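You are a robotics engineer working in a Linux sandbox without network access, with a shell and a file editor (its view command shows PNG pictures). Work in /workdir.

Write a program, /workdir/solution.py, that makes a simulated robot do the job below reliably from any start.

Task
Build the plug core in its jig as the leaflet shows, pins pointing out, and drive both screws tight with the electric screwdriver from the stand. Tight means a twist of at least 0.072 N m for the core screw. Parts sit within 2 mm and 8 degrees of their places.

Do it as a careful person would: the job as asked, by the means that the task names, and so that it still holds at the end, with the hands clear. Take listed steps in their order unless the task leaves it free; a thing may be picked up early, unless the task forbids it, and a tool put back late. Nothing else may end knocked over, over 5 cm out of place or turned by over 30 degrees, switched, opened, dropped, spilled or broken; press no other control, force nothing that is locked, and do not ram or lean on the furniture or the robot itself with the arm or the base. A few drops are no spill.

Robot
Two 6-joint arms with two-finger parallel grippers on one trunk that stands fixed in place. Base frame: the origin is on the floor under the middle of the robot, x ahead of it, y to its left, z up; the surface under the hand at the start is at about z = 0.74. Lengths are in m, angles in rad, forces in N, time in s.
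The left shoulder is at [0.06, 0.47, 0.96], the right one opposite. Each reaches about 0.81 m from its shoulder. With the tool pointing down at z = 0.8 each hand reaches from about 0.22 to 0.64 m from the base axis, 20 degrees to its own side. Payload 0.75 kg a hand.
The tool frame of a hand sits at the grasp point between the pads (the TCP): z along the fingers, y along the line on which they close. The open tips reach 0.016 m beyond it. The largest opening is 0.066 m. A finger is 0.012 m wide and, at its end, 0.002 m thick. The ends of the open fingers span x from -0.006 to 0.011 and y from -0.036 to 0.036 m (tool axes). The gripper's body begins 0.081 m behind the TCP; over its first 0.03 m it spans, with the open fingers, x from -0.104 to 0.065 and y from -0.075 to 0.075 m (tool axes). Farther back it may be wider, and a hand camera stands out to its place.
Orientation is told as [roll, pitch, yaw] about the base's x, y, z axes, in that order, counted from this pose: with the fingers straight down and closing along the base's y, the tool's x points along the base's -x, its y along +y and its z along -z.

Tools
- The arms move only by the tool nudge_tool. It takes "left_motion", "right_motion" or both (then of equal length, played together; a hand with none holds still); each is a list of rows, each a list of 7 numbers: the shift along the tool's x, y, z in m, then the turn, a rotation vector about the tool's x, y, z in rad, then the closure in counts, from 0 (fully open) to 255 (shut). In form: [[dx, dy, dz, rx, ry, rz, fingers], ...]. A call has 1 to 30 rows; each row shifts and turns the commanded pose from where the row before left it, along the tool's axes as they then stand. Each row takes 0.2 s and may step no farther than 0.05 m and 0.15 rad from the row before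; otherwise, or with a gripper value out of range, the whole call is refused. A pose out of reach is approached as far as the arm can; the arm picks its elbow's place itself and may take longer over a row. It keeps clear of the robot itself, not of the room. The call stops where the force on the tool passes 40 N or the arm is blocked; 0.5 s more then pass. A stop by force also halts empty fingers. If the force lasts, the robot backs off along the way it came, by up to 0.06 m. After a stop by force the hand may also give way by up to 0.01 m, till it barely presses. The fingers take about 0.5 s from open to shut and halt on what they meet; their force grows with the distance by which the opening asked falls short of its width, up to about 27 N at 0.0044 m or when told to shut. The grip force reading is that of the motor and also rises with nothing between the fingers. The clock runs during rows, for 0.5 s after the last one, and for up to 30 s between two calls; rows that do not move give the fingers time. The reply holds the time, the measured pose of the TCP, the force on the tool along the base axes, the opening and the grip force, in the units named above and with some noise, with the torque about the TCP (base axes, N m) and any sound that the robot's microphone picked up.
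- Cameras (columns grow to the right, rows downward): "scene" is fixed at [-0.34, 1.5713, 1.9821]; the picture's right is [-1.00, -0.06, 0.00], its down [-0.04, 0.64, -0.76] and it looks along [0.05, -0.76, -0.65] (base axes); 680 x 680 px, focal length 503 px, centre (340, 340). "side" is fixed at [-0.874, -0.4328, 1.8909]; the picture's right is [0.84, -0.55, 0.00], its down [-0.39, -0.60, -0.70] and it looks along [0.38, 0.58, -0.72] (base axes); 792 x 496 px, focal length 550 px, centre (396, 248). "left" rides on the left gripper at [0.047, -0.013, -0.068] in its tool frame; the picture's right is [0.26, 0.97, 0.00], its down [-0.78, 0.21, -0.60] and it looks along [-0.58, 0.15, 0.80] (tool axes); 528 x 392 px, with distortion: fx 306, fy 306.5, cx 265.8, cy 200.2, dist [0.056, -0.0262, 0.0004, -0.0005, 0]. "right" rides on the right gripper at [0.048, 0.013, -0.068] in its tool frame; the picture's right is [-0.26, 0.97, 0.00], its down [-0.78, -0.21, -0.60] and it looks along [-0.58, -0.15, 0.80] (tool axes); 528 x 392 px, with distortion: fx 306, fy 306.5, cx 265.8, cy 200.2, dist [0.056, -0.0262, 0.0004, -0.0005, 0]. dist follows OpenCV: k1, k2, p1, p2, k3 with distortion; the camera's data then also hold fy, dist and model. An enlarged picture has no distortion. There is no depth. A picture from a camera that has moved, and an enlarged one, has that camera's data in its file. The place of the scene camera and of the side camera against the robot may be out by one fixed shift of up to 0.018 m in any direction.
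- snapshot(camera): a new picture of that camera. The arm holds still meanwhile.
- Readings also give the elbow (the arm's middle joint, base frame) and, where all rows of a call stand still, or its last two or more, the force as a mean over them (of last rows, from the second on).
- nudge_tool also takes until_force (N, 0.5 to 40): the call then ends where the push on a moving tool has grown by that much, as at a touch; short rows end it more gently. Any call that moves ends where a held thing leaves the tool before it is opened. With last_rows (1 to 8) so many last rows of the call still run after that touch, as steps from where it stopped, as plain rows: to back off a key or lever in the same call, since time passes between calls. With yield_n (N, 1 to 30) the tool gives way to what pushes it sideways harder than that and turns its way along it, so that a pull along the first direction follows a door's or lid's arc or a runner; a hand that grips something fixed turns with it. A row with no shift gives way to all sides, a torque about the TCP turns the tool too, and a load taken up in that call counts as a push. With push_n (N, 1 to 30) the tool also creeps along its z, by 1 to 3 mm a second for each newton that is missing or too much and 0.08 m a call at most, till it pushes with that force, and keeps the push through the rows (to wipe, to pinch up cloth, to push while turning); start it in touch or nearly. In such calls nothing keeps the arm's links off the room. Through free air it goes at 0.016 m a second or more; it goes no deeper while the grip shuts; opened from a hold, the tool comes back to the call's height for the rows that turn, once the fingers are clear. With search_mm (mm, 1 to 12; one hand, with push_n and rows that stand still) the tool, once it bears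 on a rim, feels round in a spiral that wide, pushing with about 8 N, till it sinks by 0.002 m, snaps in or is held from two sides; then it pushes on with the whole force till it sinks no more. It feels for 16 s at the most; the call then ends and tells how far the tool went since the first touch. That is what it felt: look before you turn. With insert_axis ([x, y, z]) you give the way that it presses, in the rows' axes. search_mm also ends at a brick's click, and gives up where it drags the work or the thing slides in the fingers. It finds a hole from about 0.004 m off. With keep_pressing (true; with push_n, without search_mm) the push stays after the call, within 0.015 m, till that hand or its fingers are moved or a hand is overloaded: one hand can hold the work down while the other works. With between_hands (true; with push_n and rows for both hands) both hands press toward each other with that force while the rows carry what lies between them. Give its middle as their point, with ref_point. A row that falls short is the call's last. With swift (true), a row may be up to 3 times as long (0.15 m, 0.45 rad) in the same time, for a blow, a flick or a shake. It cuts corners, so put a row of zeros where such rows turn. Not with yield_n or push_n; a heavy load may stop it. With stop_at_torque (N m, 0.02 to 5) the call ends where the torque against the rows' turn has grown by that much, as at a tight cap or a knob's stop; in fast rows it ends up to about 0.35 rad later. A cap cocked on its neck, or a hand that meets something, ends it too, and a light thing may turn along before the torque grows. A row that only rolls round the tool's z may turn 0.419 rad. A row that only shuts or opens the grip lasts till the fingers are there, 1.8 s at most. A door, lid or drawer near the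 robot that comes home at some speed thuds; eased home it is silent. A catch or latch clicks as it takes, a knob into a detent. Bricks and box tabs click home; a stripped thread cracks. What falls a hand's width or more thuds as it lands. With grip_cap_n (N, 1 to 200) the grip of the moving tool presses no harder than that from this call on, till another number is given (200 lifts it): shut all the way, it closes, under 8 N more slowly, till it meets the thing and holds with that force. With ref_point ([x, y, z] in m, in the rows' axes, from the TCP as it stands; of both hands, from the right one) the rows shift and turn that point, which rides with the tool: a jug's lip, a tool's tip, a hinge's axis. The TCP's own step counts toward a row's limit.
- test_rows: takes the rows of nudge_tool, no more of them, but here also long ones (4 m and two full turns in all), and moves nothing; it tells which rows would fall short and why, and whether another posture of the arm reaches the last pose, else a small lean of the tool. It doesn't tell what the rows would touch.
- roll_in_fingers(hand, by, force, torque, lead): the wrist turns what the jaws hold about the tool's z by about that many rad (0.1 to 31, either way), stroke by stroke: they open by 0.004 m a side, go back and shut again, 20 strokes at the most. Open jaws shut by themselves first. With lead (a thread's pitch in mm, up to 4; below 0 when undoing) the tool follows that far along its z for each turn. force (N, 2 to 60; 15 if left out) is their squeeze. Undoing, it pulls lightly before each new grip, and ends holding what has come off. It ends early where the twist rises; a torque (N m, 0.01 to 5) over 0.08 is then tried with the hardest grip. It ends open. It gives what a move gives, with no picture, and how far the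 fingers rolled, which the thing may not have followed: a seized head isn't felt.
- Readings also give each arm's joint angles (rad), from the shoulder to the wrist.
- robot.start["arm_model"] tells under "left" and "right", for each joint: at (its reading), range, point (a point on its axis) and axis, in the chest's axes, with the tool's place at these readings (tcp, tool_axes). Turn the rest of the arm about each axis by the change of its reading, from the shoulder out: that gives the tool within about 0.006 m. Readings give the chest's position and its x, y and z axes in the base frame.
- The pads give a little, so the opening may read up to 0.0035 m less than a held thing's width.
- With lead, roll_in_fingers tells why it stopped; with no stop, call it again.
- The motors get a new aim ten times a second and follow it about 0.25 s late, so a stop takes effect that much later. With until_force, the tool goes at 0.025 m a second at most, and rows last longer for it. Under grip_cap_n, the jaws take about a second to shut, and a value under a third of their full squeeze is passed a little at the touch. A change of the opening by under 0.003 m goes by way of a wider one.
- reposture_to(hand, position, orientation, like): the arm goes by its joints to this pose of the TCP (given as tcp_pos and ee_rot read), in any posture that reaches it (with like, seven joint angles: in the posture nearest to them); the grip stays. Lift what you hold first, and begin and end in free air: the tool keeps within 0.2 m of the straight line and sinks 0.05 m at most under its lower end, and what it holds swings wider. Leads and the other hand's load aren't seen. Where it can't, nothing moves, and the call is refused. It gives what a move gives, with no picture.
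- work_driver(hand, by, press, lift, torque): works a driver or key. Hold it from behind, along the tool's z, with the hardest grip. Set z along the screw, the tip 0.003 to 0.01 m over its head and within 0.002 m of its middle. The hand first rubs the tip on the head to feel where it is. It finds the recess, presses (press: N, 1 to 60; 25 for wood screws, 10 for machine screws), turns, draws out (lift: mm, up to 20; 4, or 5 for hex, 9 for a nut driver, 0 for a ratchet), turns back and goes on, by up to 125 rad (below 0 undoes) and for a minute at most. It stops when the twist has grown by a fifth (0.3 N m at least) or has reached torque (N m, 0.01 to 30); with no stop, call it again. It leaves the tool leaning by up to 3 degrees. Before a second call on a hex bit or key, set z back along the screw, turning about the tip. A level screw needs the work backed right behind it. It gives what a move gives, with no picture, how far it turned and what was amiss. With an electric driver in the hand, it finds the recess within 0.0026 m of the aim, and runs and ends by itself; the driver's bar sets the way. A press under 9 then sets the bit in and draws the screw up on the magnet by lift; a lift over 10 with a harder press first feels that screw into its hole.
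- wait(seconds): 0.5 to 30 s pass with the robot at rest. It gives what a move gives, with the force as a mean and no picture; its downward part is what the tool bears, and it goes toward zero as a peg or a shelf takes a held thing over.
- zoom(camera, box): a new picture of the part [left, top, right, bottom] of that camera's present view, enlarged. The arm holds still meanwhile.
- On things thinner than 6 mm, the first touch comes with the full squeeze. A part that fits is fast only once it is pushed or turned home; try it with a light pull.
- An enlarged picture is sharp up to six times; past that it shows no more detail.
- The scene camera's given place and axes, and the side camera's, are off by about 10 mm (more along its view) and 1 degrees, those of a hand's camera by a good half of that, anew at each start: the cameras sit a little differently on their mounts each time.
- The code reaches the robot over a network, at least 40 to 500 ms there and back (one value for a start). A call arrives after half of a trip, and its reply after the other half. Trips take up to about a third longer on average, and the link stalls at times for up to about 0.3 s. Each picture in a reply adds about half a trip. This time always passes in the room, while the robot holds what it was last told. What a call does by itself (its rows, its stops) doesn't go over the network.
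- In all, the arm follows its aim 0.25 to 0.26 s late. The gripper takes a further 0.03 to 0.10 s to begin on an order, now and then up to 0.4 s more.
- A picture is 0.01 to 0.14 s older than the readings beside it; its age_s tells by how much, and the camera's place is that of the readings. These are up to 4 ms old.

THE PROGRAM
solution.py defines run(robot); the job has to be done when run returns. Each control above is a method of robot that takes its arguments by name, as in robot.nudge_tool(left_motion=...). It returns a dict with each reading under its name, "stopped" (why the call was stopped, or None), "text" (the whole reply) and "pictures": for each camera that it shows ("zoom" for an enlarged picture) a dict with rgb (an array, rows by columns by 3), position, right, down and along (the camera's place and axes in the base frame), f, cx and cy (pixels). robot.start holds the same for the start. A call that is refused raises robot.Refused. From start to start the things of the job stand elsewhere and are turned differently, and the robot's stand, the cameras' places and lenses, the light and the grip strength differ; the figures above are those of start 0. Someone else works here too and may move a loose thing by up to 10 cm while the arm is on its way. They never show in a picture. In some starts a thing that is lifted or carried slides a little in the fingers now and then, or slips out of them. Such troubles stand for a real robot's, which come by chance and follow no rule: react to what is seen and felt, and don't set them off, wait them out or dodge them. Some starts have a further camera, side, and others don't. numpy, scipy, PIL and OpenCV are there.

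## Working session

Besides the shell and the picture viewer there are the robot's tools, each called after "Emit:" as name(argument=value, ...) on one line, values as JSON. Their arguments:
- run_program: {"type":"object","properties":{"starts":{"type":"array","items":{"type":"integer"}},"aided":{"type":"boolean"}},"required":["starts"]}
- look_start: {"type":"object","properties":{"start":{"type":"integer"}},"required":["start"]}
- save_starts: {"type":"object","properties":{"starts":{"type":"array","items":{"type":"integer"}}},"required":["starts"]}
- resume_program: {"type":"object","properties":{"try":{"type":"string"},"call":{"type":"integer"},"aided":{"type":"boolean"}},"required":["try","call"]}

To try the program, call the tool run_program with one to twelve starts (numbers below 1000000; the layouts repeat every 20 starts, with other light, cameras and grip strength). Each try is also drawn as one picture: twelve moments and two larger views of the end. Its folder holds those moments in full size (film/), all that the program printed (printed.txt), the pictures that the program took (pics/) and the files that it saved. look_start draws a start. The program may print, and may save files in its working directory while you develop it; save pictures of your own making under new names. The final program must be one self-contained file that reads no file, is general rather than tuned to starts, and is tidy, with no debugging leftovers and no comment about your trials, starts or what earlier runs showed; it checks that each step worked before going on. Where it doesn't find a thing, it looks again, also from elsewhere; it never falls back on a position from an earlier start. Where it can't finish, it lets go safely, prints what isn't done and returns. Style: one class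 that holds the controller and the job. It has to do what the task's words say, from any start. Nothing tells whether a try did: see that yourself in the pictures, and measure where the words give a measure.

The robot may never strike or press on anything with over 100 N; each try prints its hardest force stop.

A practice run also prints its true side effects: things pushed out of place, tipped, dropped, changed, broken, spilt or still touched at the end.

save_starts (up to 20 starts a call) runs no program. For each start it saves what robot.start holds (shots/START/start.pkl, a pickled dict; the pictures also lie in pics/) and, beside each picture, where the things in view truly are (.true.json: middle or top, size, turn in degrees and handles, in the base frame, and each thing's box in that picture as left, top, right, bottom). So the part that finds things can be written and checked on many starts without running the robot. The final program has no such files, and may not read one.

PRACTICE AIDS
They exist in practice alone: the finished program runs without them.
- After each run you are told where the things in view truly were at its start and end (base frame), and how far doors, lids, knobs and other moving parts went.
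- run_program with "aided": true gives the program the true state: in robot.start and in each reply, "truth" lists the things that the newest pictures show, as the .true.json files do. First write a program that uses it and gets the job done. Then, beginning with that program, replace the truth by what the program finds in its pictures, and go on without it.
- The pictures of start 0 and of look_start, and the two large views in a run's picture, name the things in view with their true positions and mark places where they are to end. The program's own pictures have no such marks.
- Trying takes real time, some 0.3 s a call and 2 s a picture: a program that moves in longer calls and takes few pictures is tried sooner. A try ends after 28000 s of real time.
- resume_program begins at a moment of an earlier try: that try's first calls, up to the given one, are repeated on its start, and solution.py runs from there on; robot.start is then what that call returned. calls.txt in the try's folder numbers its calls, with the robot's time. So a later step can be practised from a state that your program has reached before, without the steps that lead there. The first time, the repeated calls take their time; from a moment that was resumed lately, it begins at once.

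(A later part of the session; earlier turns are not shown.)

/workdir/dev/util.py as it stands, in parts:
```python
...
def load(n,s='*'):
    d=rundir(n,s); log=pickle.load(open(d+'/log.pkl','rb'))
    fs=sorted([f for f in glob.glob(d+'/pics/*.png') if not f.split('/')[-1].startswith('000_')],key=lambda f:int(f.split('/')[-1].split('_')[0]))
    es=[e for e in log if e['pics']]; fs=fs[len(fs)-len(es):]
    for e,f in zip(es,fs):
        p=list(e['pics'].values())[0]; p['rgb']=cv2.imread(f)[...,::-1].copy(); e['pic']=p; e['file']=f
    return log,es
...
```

```bash
cd /workdir && cat src/e_job.py
```

```text
# ---------------------------------------------------------------- the job

# The leaflet's steps in their order: each part, what it goes into, and where.
SEATS = {
    "shell": ("jig", at(0, 0, JIG_FLOOR)),
    "first fork": ("shell", at(5.95, 6.78, SLOT_FLOOR)),
    "second fork": ("shell", at(5.95, -6.78, SLOT_FLOOR)),
    "divider": ("shell", at(5.45, 0, SLOT_FLOOR)),
    "cutout": ("shell", at(-14.05, 0, SLOT_FLOOR)),
    "carrier": ("shell", at(26.5, 0, SLOT_FLOOR)),
    "cover": ("shell", at(0, 0, SHELL_FLANGE)),
    "first screw": ("cover", at(0, SCREW_HOLE, 4)),
    "second screw": ("cover", at(0, -SCREW_HOLE, 4)),
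}
SEAT_DEPTHS = {"shell": 6, "fork": 8, "divider": 8, "cutout": 8, "carrier": 8, "cover": 4, "screw": 12}
FOOTPRINTS = {"shell": (50, 50), "fork": (22, 4), "divider": (26, 3), "cutout": (8, 12), "carrier": (11, 17),
              "cover": (50, 50), "screw": (8, 8)}
POCKETS = {"first fork": (-52, 22), "second fork": (0, 22), "divider": (54, 22), "cutout": (-62, -22),
           "carrier": (-22, -22), "first screw": (32, -22), "second screw": (64, -22)}
COLOURS = {"holder": "orange", "tray": "blue", "stand": "pale", "jig": "pale", "shell": "grey", "cover": "grey",
           "cutout": "pale", "fork": "brass", "divider": "black", "carrier": "black", "screw": "black"}
ALIKE_AFTER = {"fork": 180, "divider": 180, "cutout": 180, "screw": 15, "tray": 180, "holder": 180, "stand": 180}
FIXTURES = ("holder", "tray", "stand", "jig")
NAMES = (*FIXTURES, *SEATS, "driver", "leaflet")

ARM_DOUBT = np.r_[np.array([1.2, 1.2, 1.5, 2.5, 2.5, 2.5]) * DEG, 0.02, 0.02, spread(1.5, 1.5, 1.5, 0.5, 0.5, 0.5),
                  np.full(3, 0.6 * MM)]
FAR, CLOSE = spread(15, 15, 10, 3, 3, 4), spread(5, 5, 2, 0.2, 0.2, 3)
POCKETED, HELD = spread(0.7, 0.7, 0.003, 0.01, 0.01, 2), spread(1.5, 1.5, 1, 2, 2, 2)
HOVER = 0.035
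OPEN = 66.0


class Unfinished(Exception):
    """The job cannot go on."""


class PlugCoreJob:
    def __init__(self, robot):
        self.robot = robot
        self.joints, self.aim, self.mount, self.nominal_mount = {}, {}, {}, {}
        self.bias = {hand: np.zeros(6) for hand in HANDS}
        self.lean = {hand: np.zeros(6) for hand in HANDS}
        self.closure = {hand: 0 for hand in HANDS}
        self.load = {hand: 0.0 for hand in HANDS}
        self.parked = set()
        self.take(robot.start)
        # One Kalman filter holds the errors of both arms and the places of all free-standing things.
        sizes = [len(ARM_DOUBT)] * 2 + [4] * len(NAMES)
        self.slots = dict(zip(HANDS + NAMES, np.split(np.arange(sum(sizes)), np.cumsum(sizes))))
        self.estimate = np.zeros(sum(sizes))
        self.covariance = np.diag(np.r_[ARM_DOUBT, ARM_DOUBT, np.zeros(4 * len(NAMES))] ** 2)
        self.base, self.local = {}, {}
        self.overviews = []

    # ------------------------------------------------------------ where things are

    def tool(self, hand):
        return true_pose(hand, self.joints[hand], self.estimate[self.slots[hand]])

    def camera(self, hand):
        return self.tool(hand) @ self.mount[hand]

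    def joints_for(self, hand, poses):
        """The readings at which the tool truly has one or many poses."""
        errors = self.estimate[self.slots[hand]]
        joints = backward(hand, frame(None, -errors[14:]) @ poses @ inverse(moved(np.eye(4), errors[8:14])))
        return joints - joint_errors(joints - joint_errors(joints, errors), errors)

    def pose_of(self, name, estimate=None):
        if name in HANDS:
            return self.tool(name)
        if self.base[name]:
            return self.pose_of(self.base[name]) @ self.local[name]
        place = (self.estimate if estimate is None else estimate)[self.slots[name]]
        return frame(about_z(place[3]), place[:3]) @ self.local[name]

    def stack_under(self, name):
        """The thing and all that bears it, from the bottom up."""
        return [*self.stack_under(self.base[name]), name] if self.base.get(name) else [name]

    def note_standing(self, name, pose, doubt=0.1, height_doubt=0.3 * MM):
        self.base[name], self.local[name] = None, frame(pose[:3, :3])
        self.restart(self.slots[name], np.r_[pose[:3, 3], 0], [doubt, doubt, height_doubt, 10 * doubt])

    def restart(self, slot, values, doubts):
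        self.estimate[slot] = values
        self.covariance[slot, :] = self.covariance[:, slot] = 0
        self.covariance[slot, slot] = np.square(doubts)

    def note_carried(self, name, base, pose):
        self.base[name], self.local[name] = base, inverse(self.pose_of(base)) @ pose

    def forget(self, name):
        for other in [other for other, base in self.base.items() if base == name]:
            self.forget(other)
        del self.base[name]

    def learn(self, hand, name, seen, doubt):
        """Corrects the arm's errors and the thing's place by the pose in which the camera saw it."""
        def surprise(estimate):
            camera = true_pose(hand, self.joints[hand], estimate[self.slots[hand]]) @ self.mount[hand]
            return step_between(seen, inverse(camera) @ self.pose_of(name, estimate))

        slot = self.slots[name]
        if name not in ("jig", "stand"):
            self.covariance[slot, slot] += np.square([1 * MM, 1 * MM, 0, 1 * DEG])
        along_sight = np.r_[0.004 * seen[:3, 3] @ seen[:3, :3], 0, 0, 0]
        noise = 9 * doubt + np.diag(spread(0.15, 0.15, 0.15, 0.4, 0.4, 0.3) ** 2) + np.outer(along_sight, along_sight)
        estimate, slopes = self.estimate, np.zeros((6, len(self.estimate)))
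        for _ in range(3):
            gap = surprise(estimate)
            for index in np.r_[self.slots[hand], slot]:
                slopes[:, index] = (surprise(estimate + 1e-5 * (np.arange(len(estimate)) == index)) - gap) / 1e-5
            gain = self.covariance @ slopes.T @ np.linalg.inv(slopes @ self.covariance @ slopes.T + noise)
            estimate = self.estimate - gain @ (gap + slopes @ (self.estimate - estimate))
        self.estimate, self.covariance = estimate, self.covariance - gain @ slopes @ self.covariance
        self.covariance = (self.covariance + self.covariance.T) / 2

    # ------------------------------------------------------------ moving

    def take(self, reply):
        self.reading = reply
        for hand in HANDS:
            rotation = Rotation.from_euler("xyz", reply[hand + "_ee_rot"]).as_matrix() @ FINGERS_DOWN
            self.joints[hand] = backward(hand, frame(rotation, reply[hand + "_tcp_pos"]))

    def opening(self, hand):
        return self.reading[hand + "_width"] / MM

    def reset_aim(self, hand):
        """Makes the commanded pose known, without moving far."""
        self.aim[hand] = self.joints[hand] - sag(hand, self.joints[hand], self.load[hand]) + self.bias[hand]
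        self.lean[hand] = np.zeros(6)
        pose = forward(hand, self.aim[hand])
        angles = Rotation.from_matrix(pose[:3, :3] @ FINGERS_DOWN).as_euler("xyz")
        self.take(self.robot.reposture_to(hand=hand, position=pose[:3, 3].tolist(), orientation=angles.tolist()))

    def send(self, hand, aims, **options):
        """Commands the joints' aims row by row; False if the robot stopped on the way."""
        rows = []
        for aim in aims:
            step = step_between(forward(hand, self.aim[hand]), forward(hand, aim))
            count = 1 + int(max(length(step[:3]) / 0.045, length(step[3:]) / 0.14))
            poses = [forward(hand, joints) for joints in np.linspace(self.aim[hand], aim, count + 1)]
            rows += [step_between(*pair).tolist() + [self.closure[hand]] for pair in zip(poses, poses[1:])]
            self.aim[hand] = aim
        for first in range(0, len(rows), 30):
            self.take(self.robot.nudge_tool(**{hand + "_motion": rows[first:first + 30]}, **options))
            if self.reading["stopped"]:
                self.reset_aim(hand)
                return False
        return True

    def steer(self, hand, route, free=True, extra=0.0):
        """Leads the joints along a route, aiming far enough ahead to overcome their friction.

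        In free air, what the joints still lack afterwards is added to later aims.
        """
        here, lean, aims = self.joints[hand], self.lean[hand], []
        for joints in route:
            share = np.clip((joints - here) / (0.0006, 0.001, 0.002, 0.002, 0.002, 0.004), -1, 1)
            here, lean = joints, share * PLAY + (1 - abs(share)) * lean
            aims.append(joints - sag(hand, joints, self.load[hand]) + self.bias[hand] + lean)
        if not self.send(hand, np.array(aims) + extra):
            return False
        ahead = here + lean - self.joints[hand]
        self.lean[hand] = np.clip(ahead, -PLAY, PLAY)
        if free:
            self.bias[hand] = self.bias[hand] + (ahead - self.lean[hand]) * (0.7, 0.7, 0.6, 0.4, 0.25, 0.4)
        return True

    def approach(self, hand, goal, point=TIP, tolerance=0.7 * MM, tries=6, stride=8 * MM):
        """Brings a point of the tool straight to its goal, correcting by the readings on the way."""
        start = self.tool(hand)
        way = gap_between(start, goal, point)
        count = int(length(way[:3]) / stride) + 1
        for k in range(1, count + tries):
            share = min(k / count, 1)
            rotation = turn(share * way[3:]) @ start[:3, :3]
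            target = frame(rotation, apply(start, point) + share * way[:3] - rotation @ point)
            if not self.steer(hand, [self.joints_toward(hand, target, point)]):
                return False
            gap = gap_between(self.tool(hand), goal, point)
            if k >= count and length(gap[:3] * (1, 1, 0.7)) < tolerance and length(gap[3:]) < 20 * tolerance:
                return True
        return False

    def joints_toward(self, hand, goal, point):
        """Joints that put the point at its goal, sparing the sticky big joints where the wrist can do it."""
        gap = gap_between(self.tool(hand), goal, point)
        if length(gap[:3]) > 4 * MM or length(gap[3:]) > 3 * DEG:
            return self.joints_for(hand, goal)
        weights = 1 / spread(0.2, 0.2, 0.4, 0.6, 0.6, 0.6)
        slopes = arm_jacobian(hand, self.joints[hand], point) * weights[:, None]
        reluctance = np.array([0.006, 0.006, 0.003, 0.02, 0.02, 0.05]) ** -2
        return self.joints[hand] + np.linalg.solve(slopes.T @ slopes + np.diag(reluctance), slopes.T @ (gap * weights))

    def set_fingers(self, hand, opening):
        self.closure[hand] = int(round(255 * (1 - np.clip(opening / OPEN, 0, 1))))
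        self.send(hand, [self.aim[hand]])

    def obstacles(self, *ignored):
        return height_maps([{"model": SHAPES[kind_of(name)], "pose": self.pose_of(name)}
                            for name, base in self.base.items() if name not in ignored and base not in HANDS])

    def clearance(self, hand, poses, opening, maps):
        """For each pose of the tool, the height to spare under hand and forearm."""
        spare = [headroom(heights, poses, points) - margin * MM
                 for heights, points, margin in zip(maps, hand_points(opening), (0.6, 2, 10))]
        forearm = forearm_points(hand, backward(hand, poses))
        return np.min([*spare, np.min(forearm[..., 2] - height_under(maps[-1], forearm), 1)], 0)

    def route_to(self, hand, goal):
        """Joint angles, row by row, that lift the hand over what stands between it and the goal."""
        start, maps = self.tool(hand), self.obstacles()
        errors = self.estimate[self.slots[hand]]
        load = [apply(self.local[name], SHAPES[kind_of(name)]["points"][::4])
                for name, base in self.base.items() if base == hand]
        best = (-np.inf, None)
        for rise, pull in sorted(itertools.product((0, 0.03, 0.06, 0.1, 0.15, 0.21, 0.28), (0, 0.05, 0.11)), key=sum):
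            level = min(start[2, 3], goal[2, 3]) + rise
            up, down = (self.joints_for(hand, np.array([raised(pose, share * max(level - pose[2, 3], 0))
                                                        for share in (0, 0.33, 0.67, 1)])) for pose in (start, goal))
            middle = forward(hand, (up[-1] + down[-1]) / 2)
            middle = backward(hand, shifted(middle, pull * unit((SHOULDERS[hand] - middle[:3, 3]) * (1, 0.3, 0))))
            corners = np.vstack([up, np.r_[middle[:3], (up[-1, 3:] + down[-1, 3:]) / 2], down[::-1]])
            corners[1:-1] = np.clip(corners[1:-1], LOWEST - 0.1, HIGHEST + 0.03)
            effort = np.r_[0, np.cumsum(length(np.diff(corners, axis=0) / (0.07, 0.07, 0.12, 0.14, 0.14, 0.14)))]
            eased = np.sin(np.linspace(0, np.pi / 2, int(1.3 * effort[-1]) + 4)[1:]) ** 2 * effort[-1]
            route, probes = (np.stack([np.interp(marks, effort, column) for column in corners.T], 1)
                             for marks in (eased, np.arange(0, effort[-1] + 0.2, 0.2)))
            poses = np.array([true_pose(hand, joints, errors) for joints in probes])
            tight, wide = (np.min([self.clearance(hand, poses, self.opening(hand), maps[k:])]
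                                  + [headroom(maps[2 * k], poses, points) for points in load], 0) for k in (0, 1))
            from_ends = np.min([length(poses[:, :3, 3] - end[:3, 3]) + 0.1 * length(poses[:, :3, 0] - end[:3, 0])
                                for end in (start, goal)], 0)
            score = (10 * np.minimum(tight - min(tight[0], 0), 0).min()
                     + np.minimum(wide - 0.012, 0)[from_ends > 0.03].sum() / 100)
            best = max(best, (score, route), key=lambda option: option[0])
            if score == 0:
                break
        return best[1]

    def travel(self, hand, goal):
        other = HANDS[hand == "left"]
        if other not in self.parked and other not in self.base.values():
            self.park(other)
        self.parked.discard(hand)
        self.restart(self.slots[hand][14:], 0, ARM_DOUBT[14:])
        route = self.route_to(hand, goal)
        return self.steer(hand, [*route, route[-1]])

    def park(self, hand):
        self.steer(hand, self.route_to(hand, hand_pose((0.3, SHOULDERS[hand][1] * 1.12, 1.03), 0, 0)))
        self.parked.add(hand)

    # ------------------------------------------------------------ looking

    def picture(self, hand, centre=None, radius=0.0):
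        """A picture of the hand's camera, enlarged to a ball round `centre` if that is given."""
        lens = self.robot.start["pictures"][hand]
        size = full = np.array(lens["rgb"].shape[1::-1])
        corner = np.zeros(2)
        if centre is not None:
            point = apply(inverse(self.camera(hand)), centre)
            size = full * np.clip(2 * radius / max(point[2], NEAR) * lens["f"] / full[1], 1 / 6, 1)
            corner = np.clip(project(as_picture(lens), point) - size / 2, 0, full - size)
        shot = self.robot.zoom(camera=hand, box=np.r_[corner, corner + size].astype(int).tolist())["pictures"]["zoom"]
        axes = Rotation.from_matrix(np.c_[shot["right"], shot["down"], shot["along"]]).as_matrix()
        camera = frame(axes, shot["position"])
        self.nominal_mount.setdefault(hand, inverse(forward(hand, self.joints[hand])) @ camera)
        self.joints[hand] = backward(hand, camera @ inverse(self.nominal_mount[hand]))
        return as_picture(shot)

    def scene(self, hand, doubts):
        """Bodies and groups as the camera should see them; a free-standing thing doubted carries all that stand."""
        to_camera = inverse(self.camera(hand))
        bodies = [{"name": "fingers", "model": fingers_shape(self.opening(hand)), "pose": inverse(self.mount[hand]),
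                   "groups": [], "fitted": False}]
        groups, anchor = dict.fromkeys(doubts), [name for name in doubts if not self.base[name]]
        for name in self.base:
            pose, stack = to_camera @ self.pose_of(name), self.stack_under(name)
            carriers = [other for other in doubts if other in stack or other in anchor and hand not in stack]
            bodies.append({"name": name, "model": SHAPES[kind_of(name)], "pose": pose, "groups": carriers,
                           "fitted": name in doubts, "match": 0.0, "shown": 0.0})
            if name in doubts:
                groups[name] = {"pose": pose, "spread": doubts[name], "step": np.zeros(6), "groups": carriers}
        return bodies, groups

    def study(self, hand, picture, doubts):
        """Fits the doubted things to a picture and notes their poses; returns the names of those seen.

        If the first is a free-standing thing, it is the mark by which the arm's readings are corrected.
        """
        bodies, groups = track(picture, *self.scene(hand, doubts))
        seen = {body["name"] for body in bodies if body["fitted"] and body["match"] > 0.55 and body["shown"] > 60}
        for name, group in groups.items():
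            base = self.base[name]
            if not base and name not in seen:
                return set()
            if not base:
                self.learn(hand, name, group["pose"], group["doubt"])
            elif name in seen:
                self.local[name] = (self.mount[hand] if base == hand else inverse(groups[base]["pose"])) @ group["pose"]
        return seen

    def find_mount(self, hand):
        """Finds how the camera sits on the hand from the outline of its fingers."""
        fits = []
        for opening in (40, OPEN):
            self.set_fingers(hand, opening)
            picture = self.picture(hand)
            pose = inverse(self.nominal_mount[hand])
            fingers = {"name": "fingers", "model": fingers_shape(self.opening(hand)), "pose": pose,
                       "groups": ["fingers"], "fitted": True}
            groups = {"fingers": {"pose": pose, "spread": spread(6, 6, 6, 0.4, 0.4, 0.4), "step": np.zeros(6)}}
            trials = [np.r_[pose[2, :3] * depth * MM, 0, 0, 0] for depth in range(-12, 13, 3)]
            step = best_shift(shrunk(picture, 3), [fingers], groups, "fingers", GREEN, 25, trials)[1]
            move_group([fingers], groups, "fingers", step)
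            fits += [body for body in track(picture, [fingers], groups)[0] if body["match"] > 0.55]
        if fits:
            steps = [step_between(pose, body["pose"]) for body in fits]
            self.mount[hand] = inverse(moved(pose, np.mean(steps, 0)))
        return bool(fits)

    def scan(self, hand, names):
        """Looks over the hand's whole view for those of the things whose places are unknown."""
        wide = self.picture(hand)
        masks = colour_masks(wide)
        self.overviews.append((hand, self.joints[hand], wide, masks))
        for name in FIXTURES:
            if name in self.base and self.share_in_view(hand, wide, name) > 0.7:
                self.study(hand, wide, {name: FAR})
        for name in names:
            for votes, point in self.patches(hand, wide, masks, name) if name not in self.base else ():
                if self.recognise(hand, wide, votes, point, name):
                    break

    def share_in_view(self, hand, picture, name):
        bodies, _ = self.scene(hand, {})
        body = next(body for body in bodies if body["name"] == name)
        pixels = project(picture, apply(body["pose"], body["model"]["points"]))
        free = sample(render(picture, bodies[:1], GREEN)[2], pixels, cv2.INTER_NEAREST) < 0
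        return np.mean(free & np.all((pixels > 0) & (pixels < picture["rgb"].shape[1::-1]), 1))

    def patches(self, hand, picture, masks, name):
        """Patches of the thing's colour and size that nothing known explains: votes for it, and its place."""
        kind, camera = kind_of(name), self.camera(hand)
        bodies, _ = self.scene(hand, {})
        alike = [body for body in bodies[1:] if COLOURS.get(kind_of(body["name"])) in (None, COLOURS[kind])]
        hidden = cv2.dilate(render(picture, bodies[:1] + alike, GREEN)[2], np.ones((7, 7))) >= 0
        votes = np.float32(np.where(masks[COLOURS[kind]], 1, -1) * ~hidden)
        mark, height = (masks["red"], 0.108) if kind == "stand" else (masks[COLOURS[kind]], 0.01)
        size = 0.02 if kind == "stand" else np.ptp(SHAPES[kind]["points"], axis=0).max()
        found = []
        for outline in cv2.findContours(np.uint8(mark & ~hidden), cv2.RETR_LIST, cv2.CHAIN_APPROX_NONE)[0]:
            middle, sides, _ = cv2.minAreaRect(outline)
            sight = camera[:3, :3] @ sight_lines(picture, middle)
            depth = (TABLE + height - camera[2, 3]) / min(sight[2], -1e-3)
            point, ratio = camera[:3, 3] + depth * sight, (max(sides) + 1) * depth / picture["f"] / size
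            if (cv2.contourArea(outline, True) < -6 and 0.4 < ratio < 1.7
                    and 0.16 < point[0] < 0.72 and abs(point[1]) < 0.52):
                found.append((abs(np.log(ratio)), point))
        return [(votes, point) for _, point in sorted(found, key=lambda patch: patch[0])[:3]]

    def recognise(self, hand, wide, votes, point, name):
        """Tries the thing in every attitude on a patch of its colour, and notes it if it fits."""
        kind, camera = kind_of(name), self.camera(hand)
        size = np.ptp(SHAPES[kind]["points"], axis=0).max()
        floor = TABLE if name in FIXTURES else self.floor_at(point)
        options = []
        for rival in ("shell", "cover") if kind in ("shell", "cover") else (kind,):
            for rest in resting_poses(rival):
                yaws = np.arange(0, 360 if rest[2, 2] < 0.9 else ALIKE_AFTER.get(rival, 360), 6 if size > 0.1 else 15)
                poses = [frame(about_z((yaw - 180) * DEG), (*point[:2], floor)) @ rest for yaw in yaws]
                fits = outline_fits(wide, votes, SHAPES[rival], inverse(camera) @ np.array(poses), 0.35 * size)
                options += [(rival, rest, pose) for score, pose in fits[:8] if score > 0.3]
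        if not options:
            return False
        close = self.picture(hand, apply(camera @ options[0][2], SHAPES[kind]["points"].mean(0)), 0.8 * size + 0.01)
        fits = []
        for rival, rest, pose in options:
            bodies, _ = self.scene(hand, {})
            bodies = bodies[:1] + [body for body in bodies if body["name"] == "tray" and floor > TABLE]
            bodies.append({"name": name, "model": SHAPES[rival], "pose": pose, "groups": [name], "fitted": True})
            if kind == "stand":
                bodies.insert(1, dict(bodies[-1], name="driver", model=SHAPES["driver"], fitted=False))
            groups = {name: {"pose": pose, "spread": spread(15, 15, 10, 3, 3, 10), "step": np.zeros(6)}}
            refine(shrunk(close, 3), bodies, groups, GREEN, (8, 5, 3))
            fits.append((evidence(bodies), rival, rest, bodies, groups))
        fits = [(rival, rest, *track(close, bodies, groups))
                for _, rival, rest, bodies, groups in sorted(fits, key=lambda fit: -fit[0])[:3]]
        rival, rest, bodies, groups = max(fits, key=lambda fit: evidence(fit[2]))
        body = bodies[-1]
        if rival != kind or body["match"] < 0.65 or body["shown"] < 1.3 * size / body["pose"][2, 3] * close["f"]:
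            return False
        on_floor = camera @ body["pose"] @ inverse(rest)
        pose = frame(about_z(yaw_of(on_floor)), (*on_floor[:2, 3], floor)) @ rest
        self.note_standing(name, pose, height_doubt=(0.5 if name in FIXTURES else 3) * MM)
        self.learn(hand, name, body["pose"], groups[name]["doubt"])
        if kind == "stand":
            self.base["driver"], self.local["driver"] = "stand", at(0, 0, 6)
        return True

    def floor_at(self, point):
        """The height on which a loose thing would lie there."""
        floors = [TABLE + height * MM for name, half, height in
                  (("tray", (105, 55), 4), ("holder", (82, 42), 10), ("jig", (62, 46), JIG_FLOOR))
                  if name in self.base and np.all(abs(apply(inverse(self.pose_of(name)), point)[:2]) / MM < half)]
        return max(floors, default=TABLE)

    def find_leaflet(self):
        """Finds the leaflet's easel as a long straight border between green table and white paper."""
        cell = 0.005
        ground = lattice(np.arange(0, 1.1, cell), np.arange(-0.8, 0.8, cell), [TABLE]).reshape(220, 320, 3)
        green = pale = np.zeros(ground.shape[:2], bool)
        for hand, joints, picture, masks in self.overviews:
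            camera = true_pose(hand, joints, self.estimate[self.slots[hand]]) @ self.mount[hand]
            pixels = np.float32(project(picture, apply(inverse(camera), ground)))
            green = green | (cv2.remap(np.uint8(masks["green"]), pixels, None, cv2.INTER_NEAREST) > 0)
            pale = pale | (cv2.remap(np.uint8(masks["pale"]), pixels, None, cv2.INTER_NEAREST) > 0)
        votes = np.float32(np.where(green, -1, pale))
        offsets = lattice(np.arange(-55, 56), np.arange(-55, 56), [0]).reshape(111, 111, 3) * cell
        fits = []
        for yaw in np.arange(-135, -44, 1.5) * DEG:
            along, back, _ = np.moveaxis(offsets @ about_z(yaw), -1, 0)
            stencil = np.where((abs(along) < 0.21) & (back > 0), 1, -1) * (abs(along) < 0.25) * (abs(back) < 0.03)
            scores = cv2.filter2D(votes, -1, np.float32(stencil / abs(stencil).sum())) * (ground[..., 0] < 0.75)
            scores *= abs(ground[..., 1]) < 0.45
            fits.append((scores.max(), frame(about_z(yaw), ground.reshape(-1, 3)[scores.argmax()])))
        score, pose = max(fits, key=lambda fit: fit[0])
        if score > 0.45:
            self.note_standing("leaflet", pose)

    def survey(self):
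        """Looks over the bench from above with both hands."""
        wanted = (*FIXTURES, "shell", "cover", "cutout")
        for hand in HANDS:
            self.reset_aim(hand)
        for pitch, heading in ((-8, 0), (5, 20), (-15, -20)):
            for hand, side in (("right", -1), ("left", 1)):
                for y in (0.02, 0.14, 0.26)[::-side]:
                    self.travel(hand, hand_pose((0.25, side * y, 1.04), -side * (8 + heading) * DEG, pitch * DEG))
                    if hand in self.mount or self.find_mount(hand):
                        self.scan(hand, wanted)
            self.find_leaflet()
            if all(name in self.base for name in (*FIXTURES, "leaflet")):
                break
```

```bash
cd /workdir && cat src/f_handle.py dev/harness.py dev/t1.py dev/t2.py dev/t4.py dev/ov.py dev/util.py; ls runs
```

```text
    def stock_holder(self):
        """Notes the small parts in their pockets of the holder."""
        for name, (x, y) in POCKETS.items():
            if name not in self.base:
                self.base[name], self.local[name] = "holder", at(x, y, 4)

    def look_at(self, hand, name, radius=0.035):
        """Takes a close look at a thing, with what it stands in or carries and what the hand holds."""
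        bottoms = (self.stack_under(name)[0], hand)
        stacks = sorted((self.stack_under(other) for other in self.base), key=len)
        doubts = {stack[-1]: HELD if hand in stack else POCKETED if stack[1:] else CLOSE
                  for stack in stacks if stack[0] in bottoms}
        middle = apply(self.pose_of(name), SHAPES[kind_of(name)]["points"].mean(0))
        return self.study(hand, self.picture(hand, middle, radius), doubts)

    # ------------------------------------------------------------ handling the parts

    def seats_of(self, name):
        """The part's poses in its seat, in the frame of what it goes into."""
        return [SEATS[name][1] @ frame(about_z(angle * DEG))
                for angle in range(0, 360, ALIKE_AFTER.get(kind_of(name), 360))]

    def grip_costs(self, hand, name, pose, play, maps):
        """Cost and joints for each grip on the part at that pose, with `play` (mm) between it and the fingers."""
        table = GRIPS[kind_of(name)]
        tools = pose @ table["pose"]
        joints = self.joints_for(hand, tools)
        costs = table["cost"] / 2 + strain(joints) + strain(self.joints_for(hand, frame(None, HOVER * UP) @ tools))
        for width in np.unique(table["width"][np.isfinite(costs)]):
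            rows = (table["width"] == width) & np.isfinite(costs)
            spare = np.min([self.clearance(hand, tools[rows], width + gap, maps) for gap in (1, play)], 0)
            costs[rows] += np.where(spare > 0, 0, np.inf)
        return costs, joints

    def plan_move(self, name, goals):
        """The cheapest way to bring a part to one of several poses: cost, hand, grip's number, goal's number."""
        maps, plans = self.obstacles(name), []
        for hand in HANDS:
            taking, start = self.grip_costs(hand, name, self.pose_of(name), 10, maps)
            placing, ends = map(np.array, zip(*[self.grip_costs(hand, name, goal, 6, maps) for goal in goals]))
            costs = taking + placing + (ends - start) ** 2 @ (0, 0, 0, 1 if name == "driver" else 0.02, 0, 0.01)
            goal, grip = np.unravel_index(costs.argmin(), costs.shape)
            plans.append((costs.min(), hand, grip, goal))
        return min(plans)

    def pick(self, name, hand, number):
        grip, width = (GRIPS[kind_of(name)][key][number] for key in ("pose", "width"))
        self.set_fingers(hand, width + 24)
        self.travel(hand, raised(self.pose_of(name) @ grip, HOVER))
        if name not in self.look_at(hand, name, 0.06):
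            return False
        self.set_fingers(hand, width + 10)
        self.approach(hand, raised(self.pose_of(name) @ grip, 12 * MM), tolerance=1.5 * MM, stride=12 * MM)
        if name not in self.look_at(hand, name):
            return False
        self.approach(hand, self.pose_of(name) @ grip, stride=5 * MM)
        self.set_fingers(hand, 0)
        if not -4 < self.opening(hand) - width < 1.5:
            return False
        self.note_carried(name, hand, self.pose_of(name))
        tool = self.tool(hand)
        self.approach(hand, raised(tool, 9 * MM), tolerance=2 * MM, stride=3.1 * MM, tries=1)
        self.approach(hand, raised(tool, HOVER), tolerance=4 * MM, stride=HOVER, tries=1)
        return -4 < self.opening(hand) - width < 1.5

    def stir(self, hand, poses, radii):
        """Leads the tool through poses while the wrist circles its tip by the given radii."""
        angles = 1.15 * np.arange(len(poses))
        sideways = np.linalg.pinv(arm_jacobian(hand, self.joints[hand], TIP)[[0, 1, 5], 3:], 0.05)[:, :2]
        circles = np.c_[np.cos(angles), np.sin(angles)] * np.array(radii)[:, None] @ sideways.T
        return self.steer(hand, self.joints_for(hand, np.array(poses)), False, np.pad(circles, ((0, 0), (3, 0))))

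    def feel_in(self, name, hand, seat, depth, corner):
        """Sets the held part on its seat, one corner first, and works it in under a light push."""
        tilt = np.cross(UP, np.r_[np.minimum(0.6 / np.array(FOOTPRINTS[kind_of(name)]), 5 * DEG) * corner, 0])

        def pose(slide, level, lean):
            return moved(seat, np.r_[slide * corner * MM, level * MM, lean * tilt]) @ inverse(self.local[name])

        def height():
            return (self.pose_of(name)[2, 3] - seat[2, 3]) / MM

        self.approach(hand, pose(-0.7, depth + 2.5, 1), self.local[name][:3, 3], tolerance=1 * MM, tries=4)
        rows = np.arange(20)
        course = [np.interp(rows, (0, 4, 12, 18), marks) for marks in
                  ((-0.7, -0.7, 1.5, 0), (depth + 1, depth - 3.5, depth - 5, depth - 6), (1, 1, 0.8, 0))]
        self.stir(hand, [pose(*row) for row in zip(*course)], np.interp(rows, (3, 6, 16, 19), (0, MM, MM, 0)))
        log('    felt', ss(step_between(seat, self.pose_of(name))), self.reading[hand + '_contact_force'])
        for press in (2.5, 4, 6):
            before = height()
            self.stir(hand, [pose(0, min(before - 4, max(-press, before - 7)), 0)] * 7, [0.9 * MM] * 6 + [0])
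            log('    home', ss(step_between(seat, self.pose_of(name))), self.reading[hand + '_contact_force'])
            if not 1.2 < height() < depth - 1.5:
                break
        return height() < depth - 2

    def line_up(self, name, hand, seat):
        base, depth = SEATS[name][0], SEAT_DEPTHS[kind_of(name)]

        def goal(height):
            return raised(self.pose_of(base) @ seat, height) @ inverse(self.local[name])

        self.travel(hand, goal(HOVER))
        if not {base, name} <= self.look_at(hand, base, 0.06):
            return False
        self.approach(hand, goal((depth + 12) * MM), self.local[name][:3, 3], tolerance=1.5 * MM, stride=HOVER)
        if not {base, name} <= self.look_at(hand, base, 0.05 if base == "jig" else 0.035):
            return False
        return True

    def insert(self, name, hand, seat):
        base, depth = SEATS[name][0], SEAT_DEPTHS[kind_of(name)]
        if not self.line_up(name, hand, seat):
            return False
        for corner in np.array([(1, 1), (-1, -1), (1, -1), (-1, 1)]):
            if self.feel_in(name, hand, self.pose_of(base) @ seat, depth, corner):
                break
        else:
            return False
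        self.look_at(hand, base)
        tool = self.tool(hand)
        self.set_fingers(hand, self.opening(hand) + 8)
        self.base[name], self.local[name] = base, seat
        self.approach(hand, raised(tool, 1 * MM), tolerance=1.5 * MM, tries=2)
        self.approach(hand, raised(tool, 9 * MM), tolerance=2 * MM, stride=5 * MM, tries=1)
        self.approach(hand, raised(tool, 25 * MM), tolerance=4 * MM, stride=HOVER, tries=1)
        self.set_fingers(hand, OPEN)
        return name in self.look_at(hand, name)

    def fit(self, name):
        seats = self.seats_of(name)
        cost, hand, grip, goal = self.plan_move(name, [self.pose_of(SEATS[name][0]) @ seat for seat in seats])
        log('PLAN', name, cost, hand, ps(GRIPS[kind_of(name)]['pose'][grip]), GRIPS[kind_of(name)]['width'][grip], goal)
        return np.isfinite(cost) and self.pick(name, hand, grip) and self.insert(name, hand, seats[goal])


# ---- development harness (not part of the final program)
import pickle, time, os, traceback
np.set_printoptions(precision=2,suppress=True,linewidth=200)
LOG=[None]; LAST=[None]; NCALL=[0]; JOB=[None]
def log(*a):
    if LOG[0] is None: LOG[0]=open('log.txt','w')
    print(f'[{NCALL[0]}]',*a,file=LOG[0],flush=True)
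def ps(T): return '(%.1f %.1f %.1f | %.1f %.1f %.1f)'%(*(T[:3,3]*1000),*Rotation.from_matrix(T[:3,:3]).as_euler('xyz',degrees=True))
def ss(v): return '(%.1f %.1f %.1f | %.1f %.1f %.1f)'%tuple(v/spread(1,1,1,1,1,1))
class Counted:
    def __init__(s,r): s.r=r; s.start=r.start; s.Refused=r.Refused; s.moves=[]
    def __getattr__(s,n):
        def f(**k):
            out=getattr(s.r,n)(**k); NCALL[0]+=1
            if out.get('stopped'): log('STOPPED',out['stopped'])
            t=out['text']
            for key in ('heard','sound','microphone'):
                if key in t.lower(): i=t.lower().find(key); log('SOUND',t[max(0,i-30):i+120].replace('\n',' ')); break
            if out.get('truth'):
                for q in out['truth']: TRUTH[q['name']]=q
                TRUTH['all']=out['truth']
            return out
        return f
TRUTH={}
_track=track
def track(picture,bodies,groups):
    out=_track(picture,bodies,groups); TRACKS.append((picture,bodies,groups,out)); return out
TRACKS=[]
def dump(tag):
    if not TRACKS: return ''
    picture,bodies,groups,out=max(TRACKS,key=lambda t:evidence(t[3][0])); TRACKS.clear()
    key=lambda m: next((k for k,v in SHAPES.items() if v is m),None) or float(np.min(abs(m['points'][:,1]))*2000-.4)
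    strip=lambda B:[{**{k:v for k,v in b.items() if k!='edges'},'model':key(b['model'])} for b in B]
    with open('fits.pkl','ab') as f: pickle.dump(dict(n=NCALL[0],tag=tag,png=cv2.imencode('.jpg',picture['rgb'].astype('u1'),[1,97,cv2.IMWRITE_JPEG_SAMPLING_FACTOR,cv2.IMWRITE_JPEG_SAMPLING_FACTOR_444])[1],f=picture['f'],centre=picture['centre'],bodies=strip(bodies),groups=groups,out=strip(out[0])),f)
    return ' '.join('%s %.2f/%d %s'%(b['name'],b['match'],b['shown'],ss(out[1][b['name']]['step'])) for b in out[0] if b['fitted'] and b['shown']>0)
class Dev(PlugCoreJob):
    def study(s,hand,picture,doubts,*a,**k):
        TRACKS.clear(); r=super().study(hand,picture,doubts,*a,**k); log('  study',hand[0],dump('study')); return r
    def recognise(s,hand,wide,votes,point,name):
        TRACKS.clear(); t=time.process_time(); r=super().recognise(hand,wide,votes,point,name); log('  recognise',hand[0],name,point[:2]*1000,r,dump('recognise'),'%.1fs'%(time.process_time()-t)); return r
    def find_mount(s,hand):
        TRACKS.clear(); r=super().find_mount(hand); log('mount',hand,[('%.2f'%t[3][0][0]['match'],ss(t[3][1]['fingers']['step'])) for t in TRACKS]); dump('mount'); return r
    def send(s,hand,aims,**k):
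        r=super().send(hand,aims,**k)
        with open('moves.pkl','ab') as f: pickle.dump(dict(n=NCALL[0],hand=hand,rows=len(aims),aim=s.aim[hand],u=s.joints[hand],tool=s.tool(hand),bias=s.bias[hand],F=s.reading[hand+'_contact_force'],M=s.reading[hand+'_ft_torque'],w=s.opening(hand),t=s.reading['time_s'],held=[n for n,b in s.base.items() if b==hand]),f)
        return r
    def approach(s,hand,goal,point=TIP,*a,**k):
        n=NCALL[0]; r=super().approach(hand,goal,point,*a,**k); log('  approach',NCALL[0]-n,r,ss(gap_between(s.tool(hand),goal,point))); return r
    def travel(s,hand,goal):
        r=super().travel(hand,goal); log(' travel',hand[0],s.joints[hand],ss(gap_between(s.tool(hand),goal,TIP))); return r
    def checkpoint(s,tag):
        log('CHECKPOINT',tag,'t=%.0f'%s.reading['time_s']); d={k:v for k,v in s.__dict__.items() if k not in('robot','overviews')}; d['reading']={k:v for k,v in s.reading.items() if k!='pictures'}
        d['lens']={h:dict(s.robot.start['pictures'][h],rgb=np.zeros((392,528,0))) for h in HANDS}
        pickle.dump(d,open(f'state{NCALL[0]}.pkl','wb'))
    @classmethod
    def resume(cls,robot,run,n):
        s=cls.__new__(cls); d=pickle.load(open(f'/workdir/runs/{run}/state{n}.pkl','rb')); s.robot=Counted(robot); s.robot.start=dict(robot.start,pictures=d.pop('lens')); s.__dict__.update(d); s.overviews=[]; NCALL[0]=n; return s
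    def report(s):
        for n in s.base: log('MAP',n,s.base[n],ps(s.pose_of(n)))
        for h in HANDS: log('ERR',h,s.estimate[s.slots[h]][:8]/DEG,ss(s.estimate[s.slots[h]][8:14]),'bias',s.bias[h]*1000)
def run(robot):
    j=Dev(Counted(robot)); j.survey(); j.checkpoint('survey'); j.report()
    for q in TRUTH.values():
        if 'yaw' in q and q['name'].split()[-1] in('shell','cover','cutout','holder','tray','screwdriver','leaflet'): log('TRUE',q['name'],q['centre'],q['yaw'])
def run(robot):
    j=Dev.resume(robot,'012_start3',97); j.note_carried('shell','jig',j.pose_of('shell')); j.local['shell'][2,3]=JIG_FLOOR*MM
    for name in list(SEATS)[1:]:
        ok=j.fit(name); log('FIT',name,ok); j.checkpoint(name)
        if any(h in j.base.values() for h in HANDS): break
    j.report()
def fixold(j):
    j.local['shell'][2,3]=.012; j.local['cover'][2,3]=.008; j.load={h:0. for h in HANDS}
    for n in POCKETS: j.local[n][2,3]=.004
def run(robot):
    j=Dev.resume(robot,'015_start3',422); fixold(j)
    goals=[j.pose_of('first screw')@at(0,0,21)@frame(about_z(a*DEG)) for a in range(0,360,10)]
    cost,hand,number,goal=j.plan_move('driver',goals); grip=GRIPS['driver']['pose'][number]
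    log('PLAN',cost,hand,ps(grip),goal,j.joints_for(hand,j.pose_of('driver')@grip),j.joints_for(hand,goals[goal]@grip))
    j.travel(hand,j.pose_of('driver')@grip@at(0,0,-50)); j.look_at(hand,'stand',.12)
    j.approach(hand,j.pose_of('driver')@grip,stride=15*MM,tolerance=1*MM); j.look_at(hand,'stand',.1)
    j.set_fingers(hand,0); j.note_carried('driver',hand,j.pose_of('driver')); log('W',j.opening(hand)); j.load[hand]=2.5
    log('GRIP',ps(inverse(j.local['driver'])))
    j.approach(hand,raised(j.tool(hand),.08),stride=8*MM,tolerance=2*MM)
    def ld():
        j.study(hand,j.picture(hand,apply(j.pose_of('driver'),(0,0,.08)),.04),{'driver':HELD}); log('GRIP',ps(inverse(j.local['driver'])))
    ld()
    R=goals[goal][:3,:3]
    g=lambda h: frame(R,apply(j.pose_of('first screw'),(0,0,.021+h)))@inverse(j.local['driver'])
    j.travel(hand,g(.03)); ld(); j.look_at(hand,'cover',.08)
    j.approach(hand,g(.007),j.local['driver'][:3,3],tolerance=1*MM); ld(); j.look_at(hand,'first screw',.03)
    j.approach(hand,g(.006),j.local['driver'][:3,3],tolerance=1*MM); j.R=R
    j.checkpoint('hover')
    try:
        j.take(j.robot.work_driver(hand=hand,by=100,press=10,lift=4,torque=0.3)); log(j.reading['text'])
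    except robot.Refused as e: log('REFUSED',e)
    ld(); j.look_at(hand,'cover',.05)
# overlay viewer: python dev/ov.py RUN [call numbers...]
import sys; sys.path[:0]=['/workdir','/workdir/dev']
from util import *
import solution as S
def fits(d):
    out=[]
    with open(d+'/fits.pkl','rb') as f:
        while True:
            try: out.append(pickle.load(f))
            except EOFError: return out
def unstrip(B): return [dict(b,model=S.SHAPES[b['model']] if isinstance(b['model'],str) else S.fingers_shape(b['model'])) for b in B]
def pic(e): return dict(rgb=cv2.imdecode(e['png'],1).astype('f'),f=e['f'],centre=e['centre'])
def draw(p,B,label='',z=1):
    im=cv2.resize(p['rgb'].astype('u1'),None,fx=z,fy=z,interpolation=cv2.INTER_CUBIC); dr=S.render(p,B,S.GREEN)
    for b in B:
        ed=S.visible_edges(p,b,dr,5.0)
        for q,t in zip(ed['pixel'],ed['trust']):
            x,y=np.rint((q+.5)*z-.5).astype(int); im[y:y+1+(z>1),x:x+1+(z>1)]=(255,0,255) if b.get('fitted') else (0,255,255)
    cv2.putText(im,label,(4,14),0,0.45,(255,255,0)); return im
def rd(r): return glob.glob(f'/workdir/runs/{int(r.split("_")[0]):03d}_start{r.split("_")[1] if "_" in r else "*"}')[0]
if __name__=='__main__':
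    F=fits(rd(sys.argv[1])); ns=[int(a) for a in sys.argv[2:]]
    T=[draw(pic(e),unstrip(e['out']),f"{e['n']} "+' '.join('%s %.2f'%(b['name'][-6:],b['match']) for b in e['out'] if b['fitted'] and b['shown']>0),2 if len(ns)<3 else 1) for e in F if e['n'] in ns]
    save(T,min(3,len(T)) if len(T)!=4 else 2)
import pickle,glob,cv2,numpy as np,json
from scipy.spatial.transform import Rotation as Ro
np.set_printoptions(precision=3,suppress=True,linewidth=200)
def rundir(n,s='*'): return glob.glob(f'/workdir/runs/{n:03d}_start{s}')[0]
def load(n,s='*'):
    d=rundir(n,s); log=pickle.load(open(d+'/log.pkl','rb'))
    fs=sorted([f for f in glob.glob(d+'/pics/*.png') if not f.split('/')[-1].startswith('000_')],key=lambda f:int(f.split('/')[-1].split('_')[0]))
    es=[e for e in log if e['pics']]; fs=fs[len(fs)-len(es):]
    for e,f in zip(es,fs):
        p=list(e['pics'].values())[0]; p['rgb']=cv2.imread(f)[...,::-1].copy(); e['pic']=p; e['file']=f
    return log,es
def proj(p,P):
    d=P-p['position']; x=d@p['right'];y=d@p['down'];z=d@p['along']
    x=x/z;y=y/z
    if 'dist' in p:
        k1,k2,p1,p2,k3=p['dist'];r2=x*x+y*y;k=1+k1*r2+k2*r2*r2
        x,y=x*k+2*p1*x*y+p2*(r2+2*x*x),y*k+p1*(r2+2*y*y)+2*p2*x*y
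    return (x*p['f']+p['cx']).astype('f'),(y*p.get('fy',p['f'])+p['cy']).astype('f')
def grid(T,cols):
    H=max(t.shape[0] for t in T);W=max(t.shape[1] for t in T)
    T=[np.pad(t,((0,H-t.shape[0]),(0,W-t.shape[1]),(0,0))) for t in T]
    while len(T)%cols: T.append(T[0]*0)
    return np.vstack([np.hstack(T[i:i+cols]) for i in range(0,len(T),cols)])
def save(T,cols,name='m'): cv2.imwrite(f'/workdir/v/{name}.png',grid(T,cols)[...,::-1])
def rect(p,T,xr,yr,s,tick=10):
    X,Y=np.meshgrid(np.arange(xr[0],xr[1],1/s),np.arange(yr[1],yr[0],-1/s))
    P=np.stack([X,Y,0*X],-1)/1000@T[:3,:3].T+T[:3,3]
    im=cv2.remap(p['rgb'],*proj(p,P),cv2.INTER_CUBIC)
    for x in range(-200,201,tick):
        for y in range(-200,201,tick):
            cv2.circle(im,(int(round((x-xr[0])*s)),int(round((yr[1]-y)*s))),3 if x==0==y else 1,(255,0,255),-1)
    return im
def P_(p,yaw=0):
    T=np.eye(4);T[:3,:3]=Ro.from_euler('z',yaw,degrees=True).as_matrix();T[:3,3]=p;return T
def plot(series,W=800,H=250,title='',xs=None,lim=None):
    im=np.full((H,W,3),255,'u1'); cols=[(0,0,0),(255,0,0),(0,150,0),(0,0,255),(200,0,200),(0,170,170),(220,140,0),(130,130,130)]
    al=np.concatenate([np.ravel(s) for s in series]); lo,hi=lim or (np.nanmin(al),np.nanmax(al)); hi+=1e-9
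    fy=lambda v:(H-8-(np.asarray(v)-lo)/(hi-lo)*(H-26))
    if lo<0<hi: cv2.line(im,(0,int(fy(0))),(W,int(fy(0))),(200,200,200))
    for k,s in enumerate(series):
        x=np.linspace(5,W-5,len(s)) if xs is None else 5+(np.asarray(xs)-np.min(xs))/np.ptp(xs)*(W-10)
        pts=np.c_[x,fy(s)].astype('i4')
        if xs is None: cv2.polylines(im,[pts],False,cols[k%8],1,cv2.LINE_AA)
        for p in pts: cv2.circle(im,tuple(map(int,p)),1 if xs is None else 2,cols[k%8],-1)
    cv2.putText(im,f'{title} [{lo:.3g},{hi:.3g}]',(4,13),0,0.45,(0,0,0)); cv2.rectangle(im,(0,0),(W-1,H-1),(0,0,0)); return im
002_start16
003_start7
004_start7
005_start7
006_start7
007_start0
007_start1
007_start10
007_start2
007_start3
007_start4
007_start5
007_start6
007_start8
007_start9
008_start7
009_start7
010_start7
011_start3
012_start3
013_start3
014_start3
015_start3
016_start3
017_start3
018_start3
```

```bash
cd /workdir && cat runs/018_start3/log.txt; ls runs/018_start3; tail -5 runs/018_start3/calls.txt | cut -c1-300; python - <<'E'
import json,glob
f=sorted(glob.glob('shots/3/pics/*true.json'))
print(f)
d=json.load(open(f[0]))
for q in (d if isinstance(d,list) else d.get('things',d)): print(q)
E
```

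```text
[422] PLAN 0.0726150606116859 right (16.0 0.0 136.4 | 180.0 -70.0 180.0) 30 [0.22 0.72 1.77 1.51 1.13 0.73] [0.69 0.9  1.23 1.45 1.04 1.13]
[425]  travel r [0.1  0.66 1.78 1.41 1.23 0.75] (-3.5 0.1 -4.1 | -0.7 0.7 -0.7)
[426]   study r stand 0.90/630 (-2.3 0.6 -1.6 | 0.3 0.1 0.2) driver 0.99/647 (-0.7 -0.6 -0.0 | 0.0 -0.0 -0.5)
[431]   approach 5 True (-0.2 -0.6 -0.4 | -0.4 -0.1 -0.3)
[432]   study r stand 0.93/720 (-0.7 0.8 -1.0 | 0.5 0.3 0.1) driver 0.98/845 (0.0 -0.0 0.0 | 0.0 -0.0 0.6)
[433] W 41.5
[433] GRIP (15.3 0.4 137.7 | 179.6 -70.4 180.0)
[443]   approach 10 True (-0.7 -0.5 -1.3 | -0.2 0.3 -0.3)
[444]   study r driver 0.92/744 (1.0 0.2 -0.1 | -0.1 -0.9 -0.1)
[444] GRIP (16.5 0.0 137.5 | 179.3 -71.3 -179.7)
[445]  travel r [0.68 0.83 1.23 1.45 1.05 1.18] (-0.6 1.0 -8.5 | -0.6 0.3 0.3)
[446]   study r driver 0.85/835 (-0.3 0.0 0.0 | 0.0 0.2 0.2)
[446] GRIP (16.4 0.0 137.5 | 179.4 -71.2 -180.0)
[447]   study r jig 0.79/1110 (-2.6 -0.6 -3.3 | -0.1 -0.1 0.3) driver 0.84/717 (0.1 0.0 -0.2 | 0.0 -0.1 -0.1) shell 0.83/327 (-0.2 -0.7 -0.0 | 0.0 -0.0 -1.0) cover 0.97/516 (0.7 -0.2 -0.0 | 0.0 -0.0 1.0) carrier 0.97/189 (-1.0 0.8 0.0 | -0.0 -0.0 0.1) first screw 1.00/90 (0.3 -0.1 -0.0 | 0.0 0.0 0.1) second screw 1.00/80 (0.5 -0.3 -0.0 | 0.0 0.0 -0.0)
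[452]   approach 5 True (0.2 -0.7 1.0 | 0.0 0.1 0.1)
[453]   study r driver 0.81/865 (0.6 -0.0 0.4 | -0.0 -0.2 0.4)
[453] GRIP (16.5 -0.1 137.3 | 179.5 -71.5 179.7)
[454]   study r jig 0.59/982 (-0.1 -0.2 -3.5 | 0.3 0.0 -0.1) driver 0.30/443 (0.2 -0.7 0.2 | -1.0 1.0 -0.2) shell 0.63/427 (-1.0 0.8 0.0 | 0.0 -0.0 -2.0) cover 0.86/991 (-0.2 -0.9 -0.0 | 0.0 -0.0 2.7) first screw 0.89/165 (0.4 -0.3 0.0 | -0.0 0.0 -0.2) second screw 0.97/210 (-0.1 0.2 0.0 | -0.0 -0.0 -0.1)
[456]   approach 2 True (-0.8 0.3 0.3 | 0.4 0.1 0.0)
[456] CHECKPOINT hover t=636
[457] STOPPED the bit has left its recess
[457] time_s: 660.2
left_tcp_pos: [0.2935, 0.5362, 1.0541]
left_ee_rot: [0.065, 0.024, -0.074]
left_contact_force: [0.1, 0.5, -0.5]
left_ft_torque: [-0.01, 0.02, 0.04]
left_width: 0.0664
left_finger_force: 0.0
left_joint angles: [-0.22, -0.38, 0.0, 1.976, -0.068, 1.552, -0.291]
left_elbow: [0.0056, 0.4562, 1.262]
right_tcp_pos: [0.418, 0.0432, 0.8903]
right_ee_rot: [-0.318, 1.408, -1.511]
right_contact_force: [-0.1, 0.9, 0.3]
right_ft_torque: [0.17, 0.08, -0.02]
right_width: 0.0415
right_finger_force: 22.2
right_joint angles: [0.653, 0.998, 0.0, 1.101, 1.573, 1.26, 1.112]
right_elbow: [0.2863, -0.2973, 1.0752]
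chest position: [0.0, 0.0002, 0.9599]
chest axes: [[1.0, 0.0, 0.0], [0.0, 1.0, 0.0], [0.0, 0.0, 1.0]]
turned: 0.0
stopped: the bit has left its recess
[458]   study r driver 0.87/819 (5.3 -1.2 -0.5 | -0.5 -2.1 -0.4)
[458] GRIP (16.3 0.0 137.3 | 177.7 -73.6 -178.2)
[459]   study r jig 0.74/995 (0.5 -0.6 -1.8 | 0.1 0.2 0.1) driver 0.90/646 (0.3 0.5 -0.8 | 0.3 -0.4 -0.4) shell 0.81/320 (0.7 -0.7 -0.0 | 0.0 -0.0 -2.7) cover 0.92/805 (-0.5 1.2 -0.0 | 0.0 -0.0 1.3) carrier 0.95/65 (0.4 1.1 -0.0 | -0.0 0.0 0.1) first screw 0.99/145 (0.0 -0.2 0.0 | 0.0 -0.0 -0.1) second screw 0.97/120 (0.3 -0.4 -0.0 | 0.0 0.0 -0.2)
calls.txt
film
film.png
fits.pkl
log.txt
moves.pkl
pics
printed.txt
solution.py
state456.pkl
455 634.6 s nudge_tool
456 635.5 s nudge_tool
457 660.2 s work_driver
458 660.4 s zoom
459 660.7 s zoom
['shots/3/pics/000_left.true.json', 'shots/3/pics/000_right.true.json', 'shots/3/pics/000_scene.true.json', 'shots/3/pics/000_side.true.json']
{'name': 'core shell', 'centre': [0.394, 0.273, 0.75], 'size': [0.06, 0.05, 0.012], 'yaw': -95.0, 'tilt': 0, 'foot_top_z': [0.744, 0.756], 'box': [402, 157, 465, 202]}
{'name': 'core cover', 'centre': [0.379, 0.154, 0.752], 'size': [0.058, 0.05, 0.016], 'yaw': -170.0, 'tilt': 0, 'foot_top_z': [0.744, 0.76], 'box': [313, 101, 368, 161]}
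{'name': 'thermal cutout', 'centre': [0.465, 0.01, 0.748], 'size': [0.008, 0.012, 0.016], 'yaw': 13.0, 'tilt': 0, 'foot_top_z': [0.74, 0.756], 'box': [174, 151, 189, 165]}
{'name': 'prong carrier', 'centre': [0.304, -0.173, 0.752], 'size': [0.029, 0.017, 0.016], 'yaw': -83.0, 'tilt': 0, 'foot_top_z': [0.744, 0.76]}
{'name': 'electric cross screwdriver', 'centre': [0.439, -0.18, 0.899], 'size': [0.042, 0.042, 0.134], 'yaw': -90.0, 'tilt': 0, 'foot_top_z': [0.832, 0.966]}
{'name': 'shell tray', 'centre': [0.39, 0.227, 0.747], 'size': [0.21, 0.11, 0.014], 'yaw': -95.0, 'tilt': 0, 'foot_top_z': [0.74, 0.754], 'box': [289, 70, 517, 226]}
{'name': 'core leaflet', 'centre': [0.635, -0.005, 0.873], 'size': [0.42, 0.193, 0.265], 'yaw': -89.0, 'tilt': 0, 'foot_top_z': [0.74, 1.005], 'box': [17, 196, 319, 403]}
{'name': 'core parts holder', 'centre': [0.328, -0.183, 0.745], 'size': [0.164, 0.084, 0.01], 'yaw': -83.0, 'tilt': 0, 'foot_top_z': [0.74, 0.75], 'box': [52, -2, 78, 1]}
```

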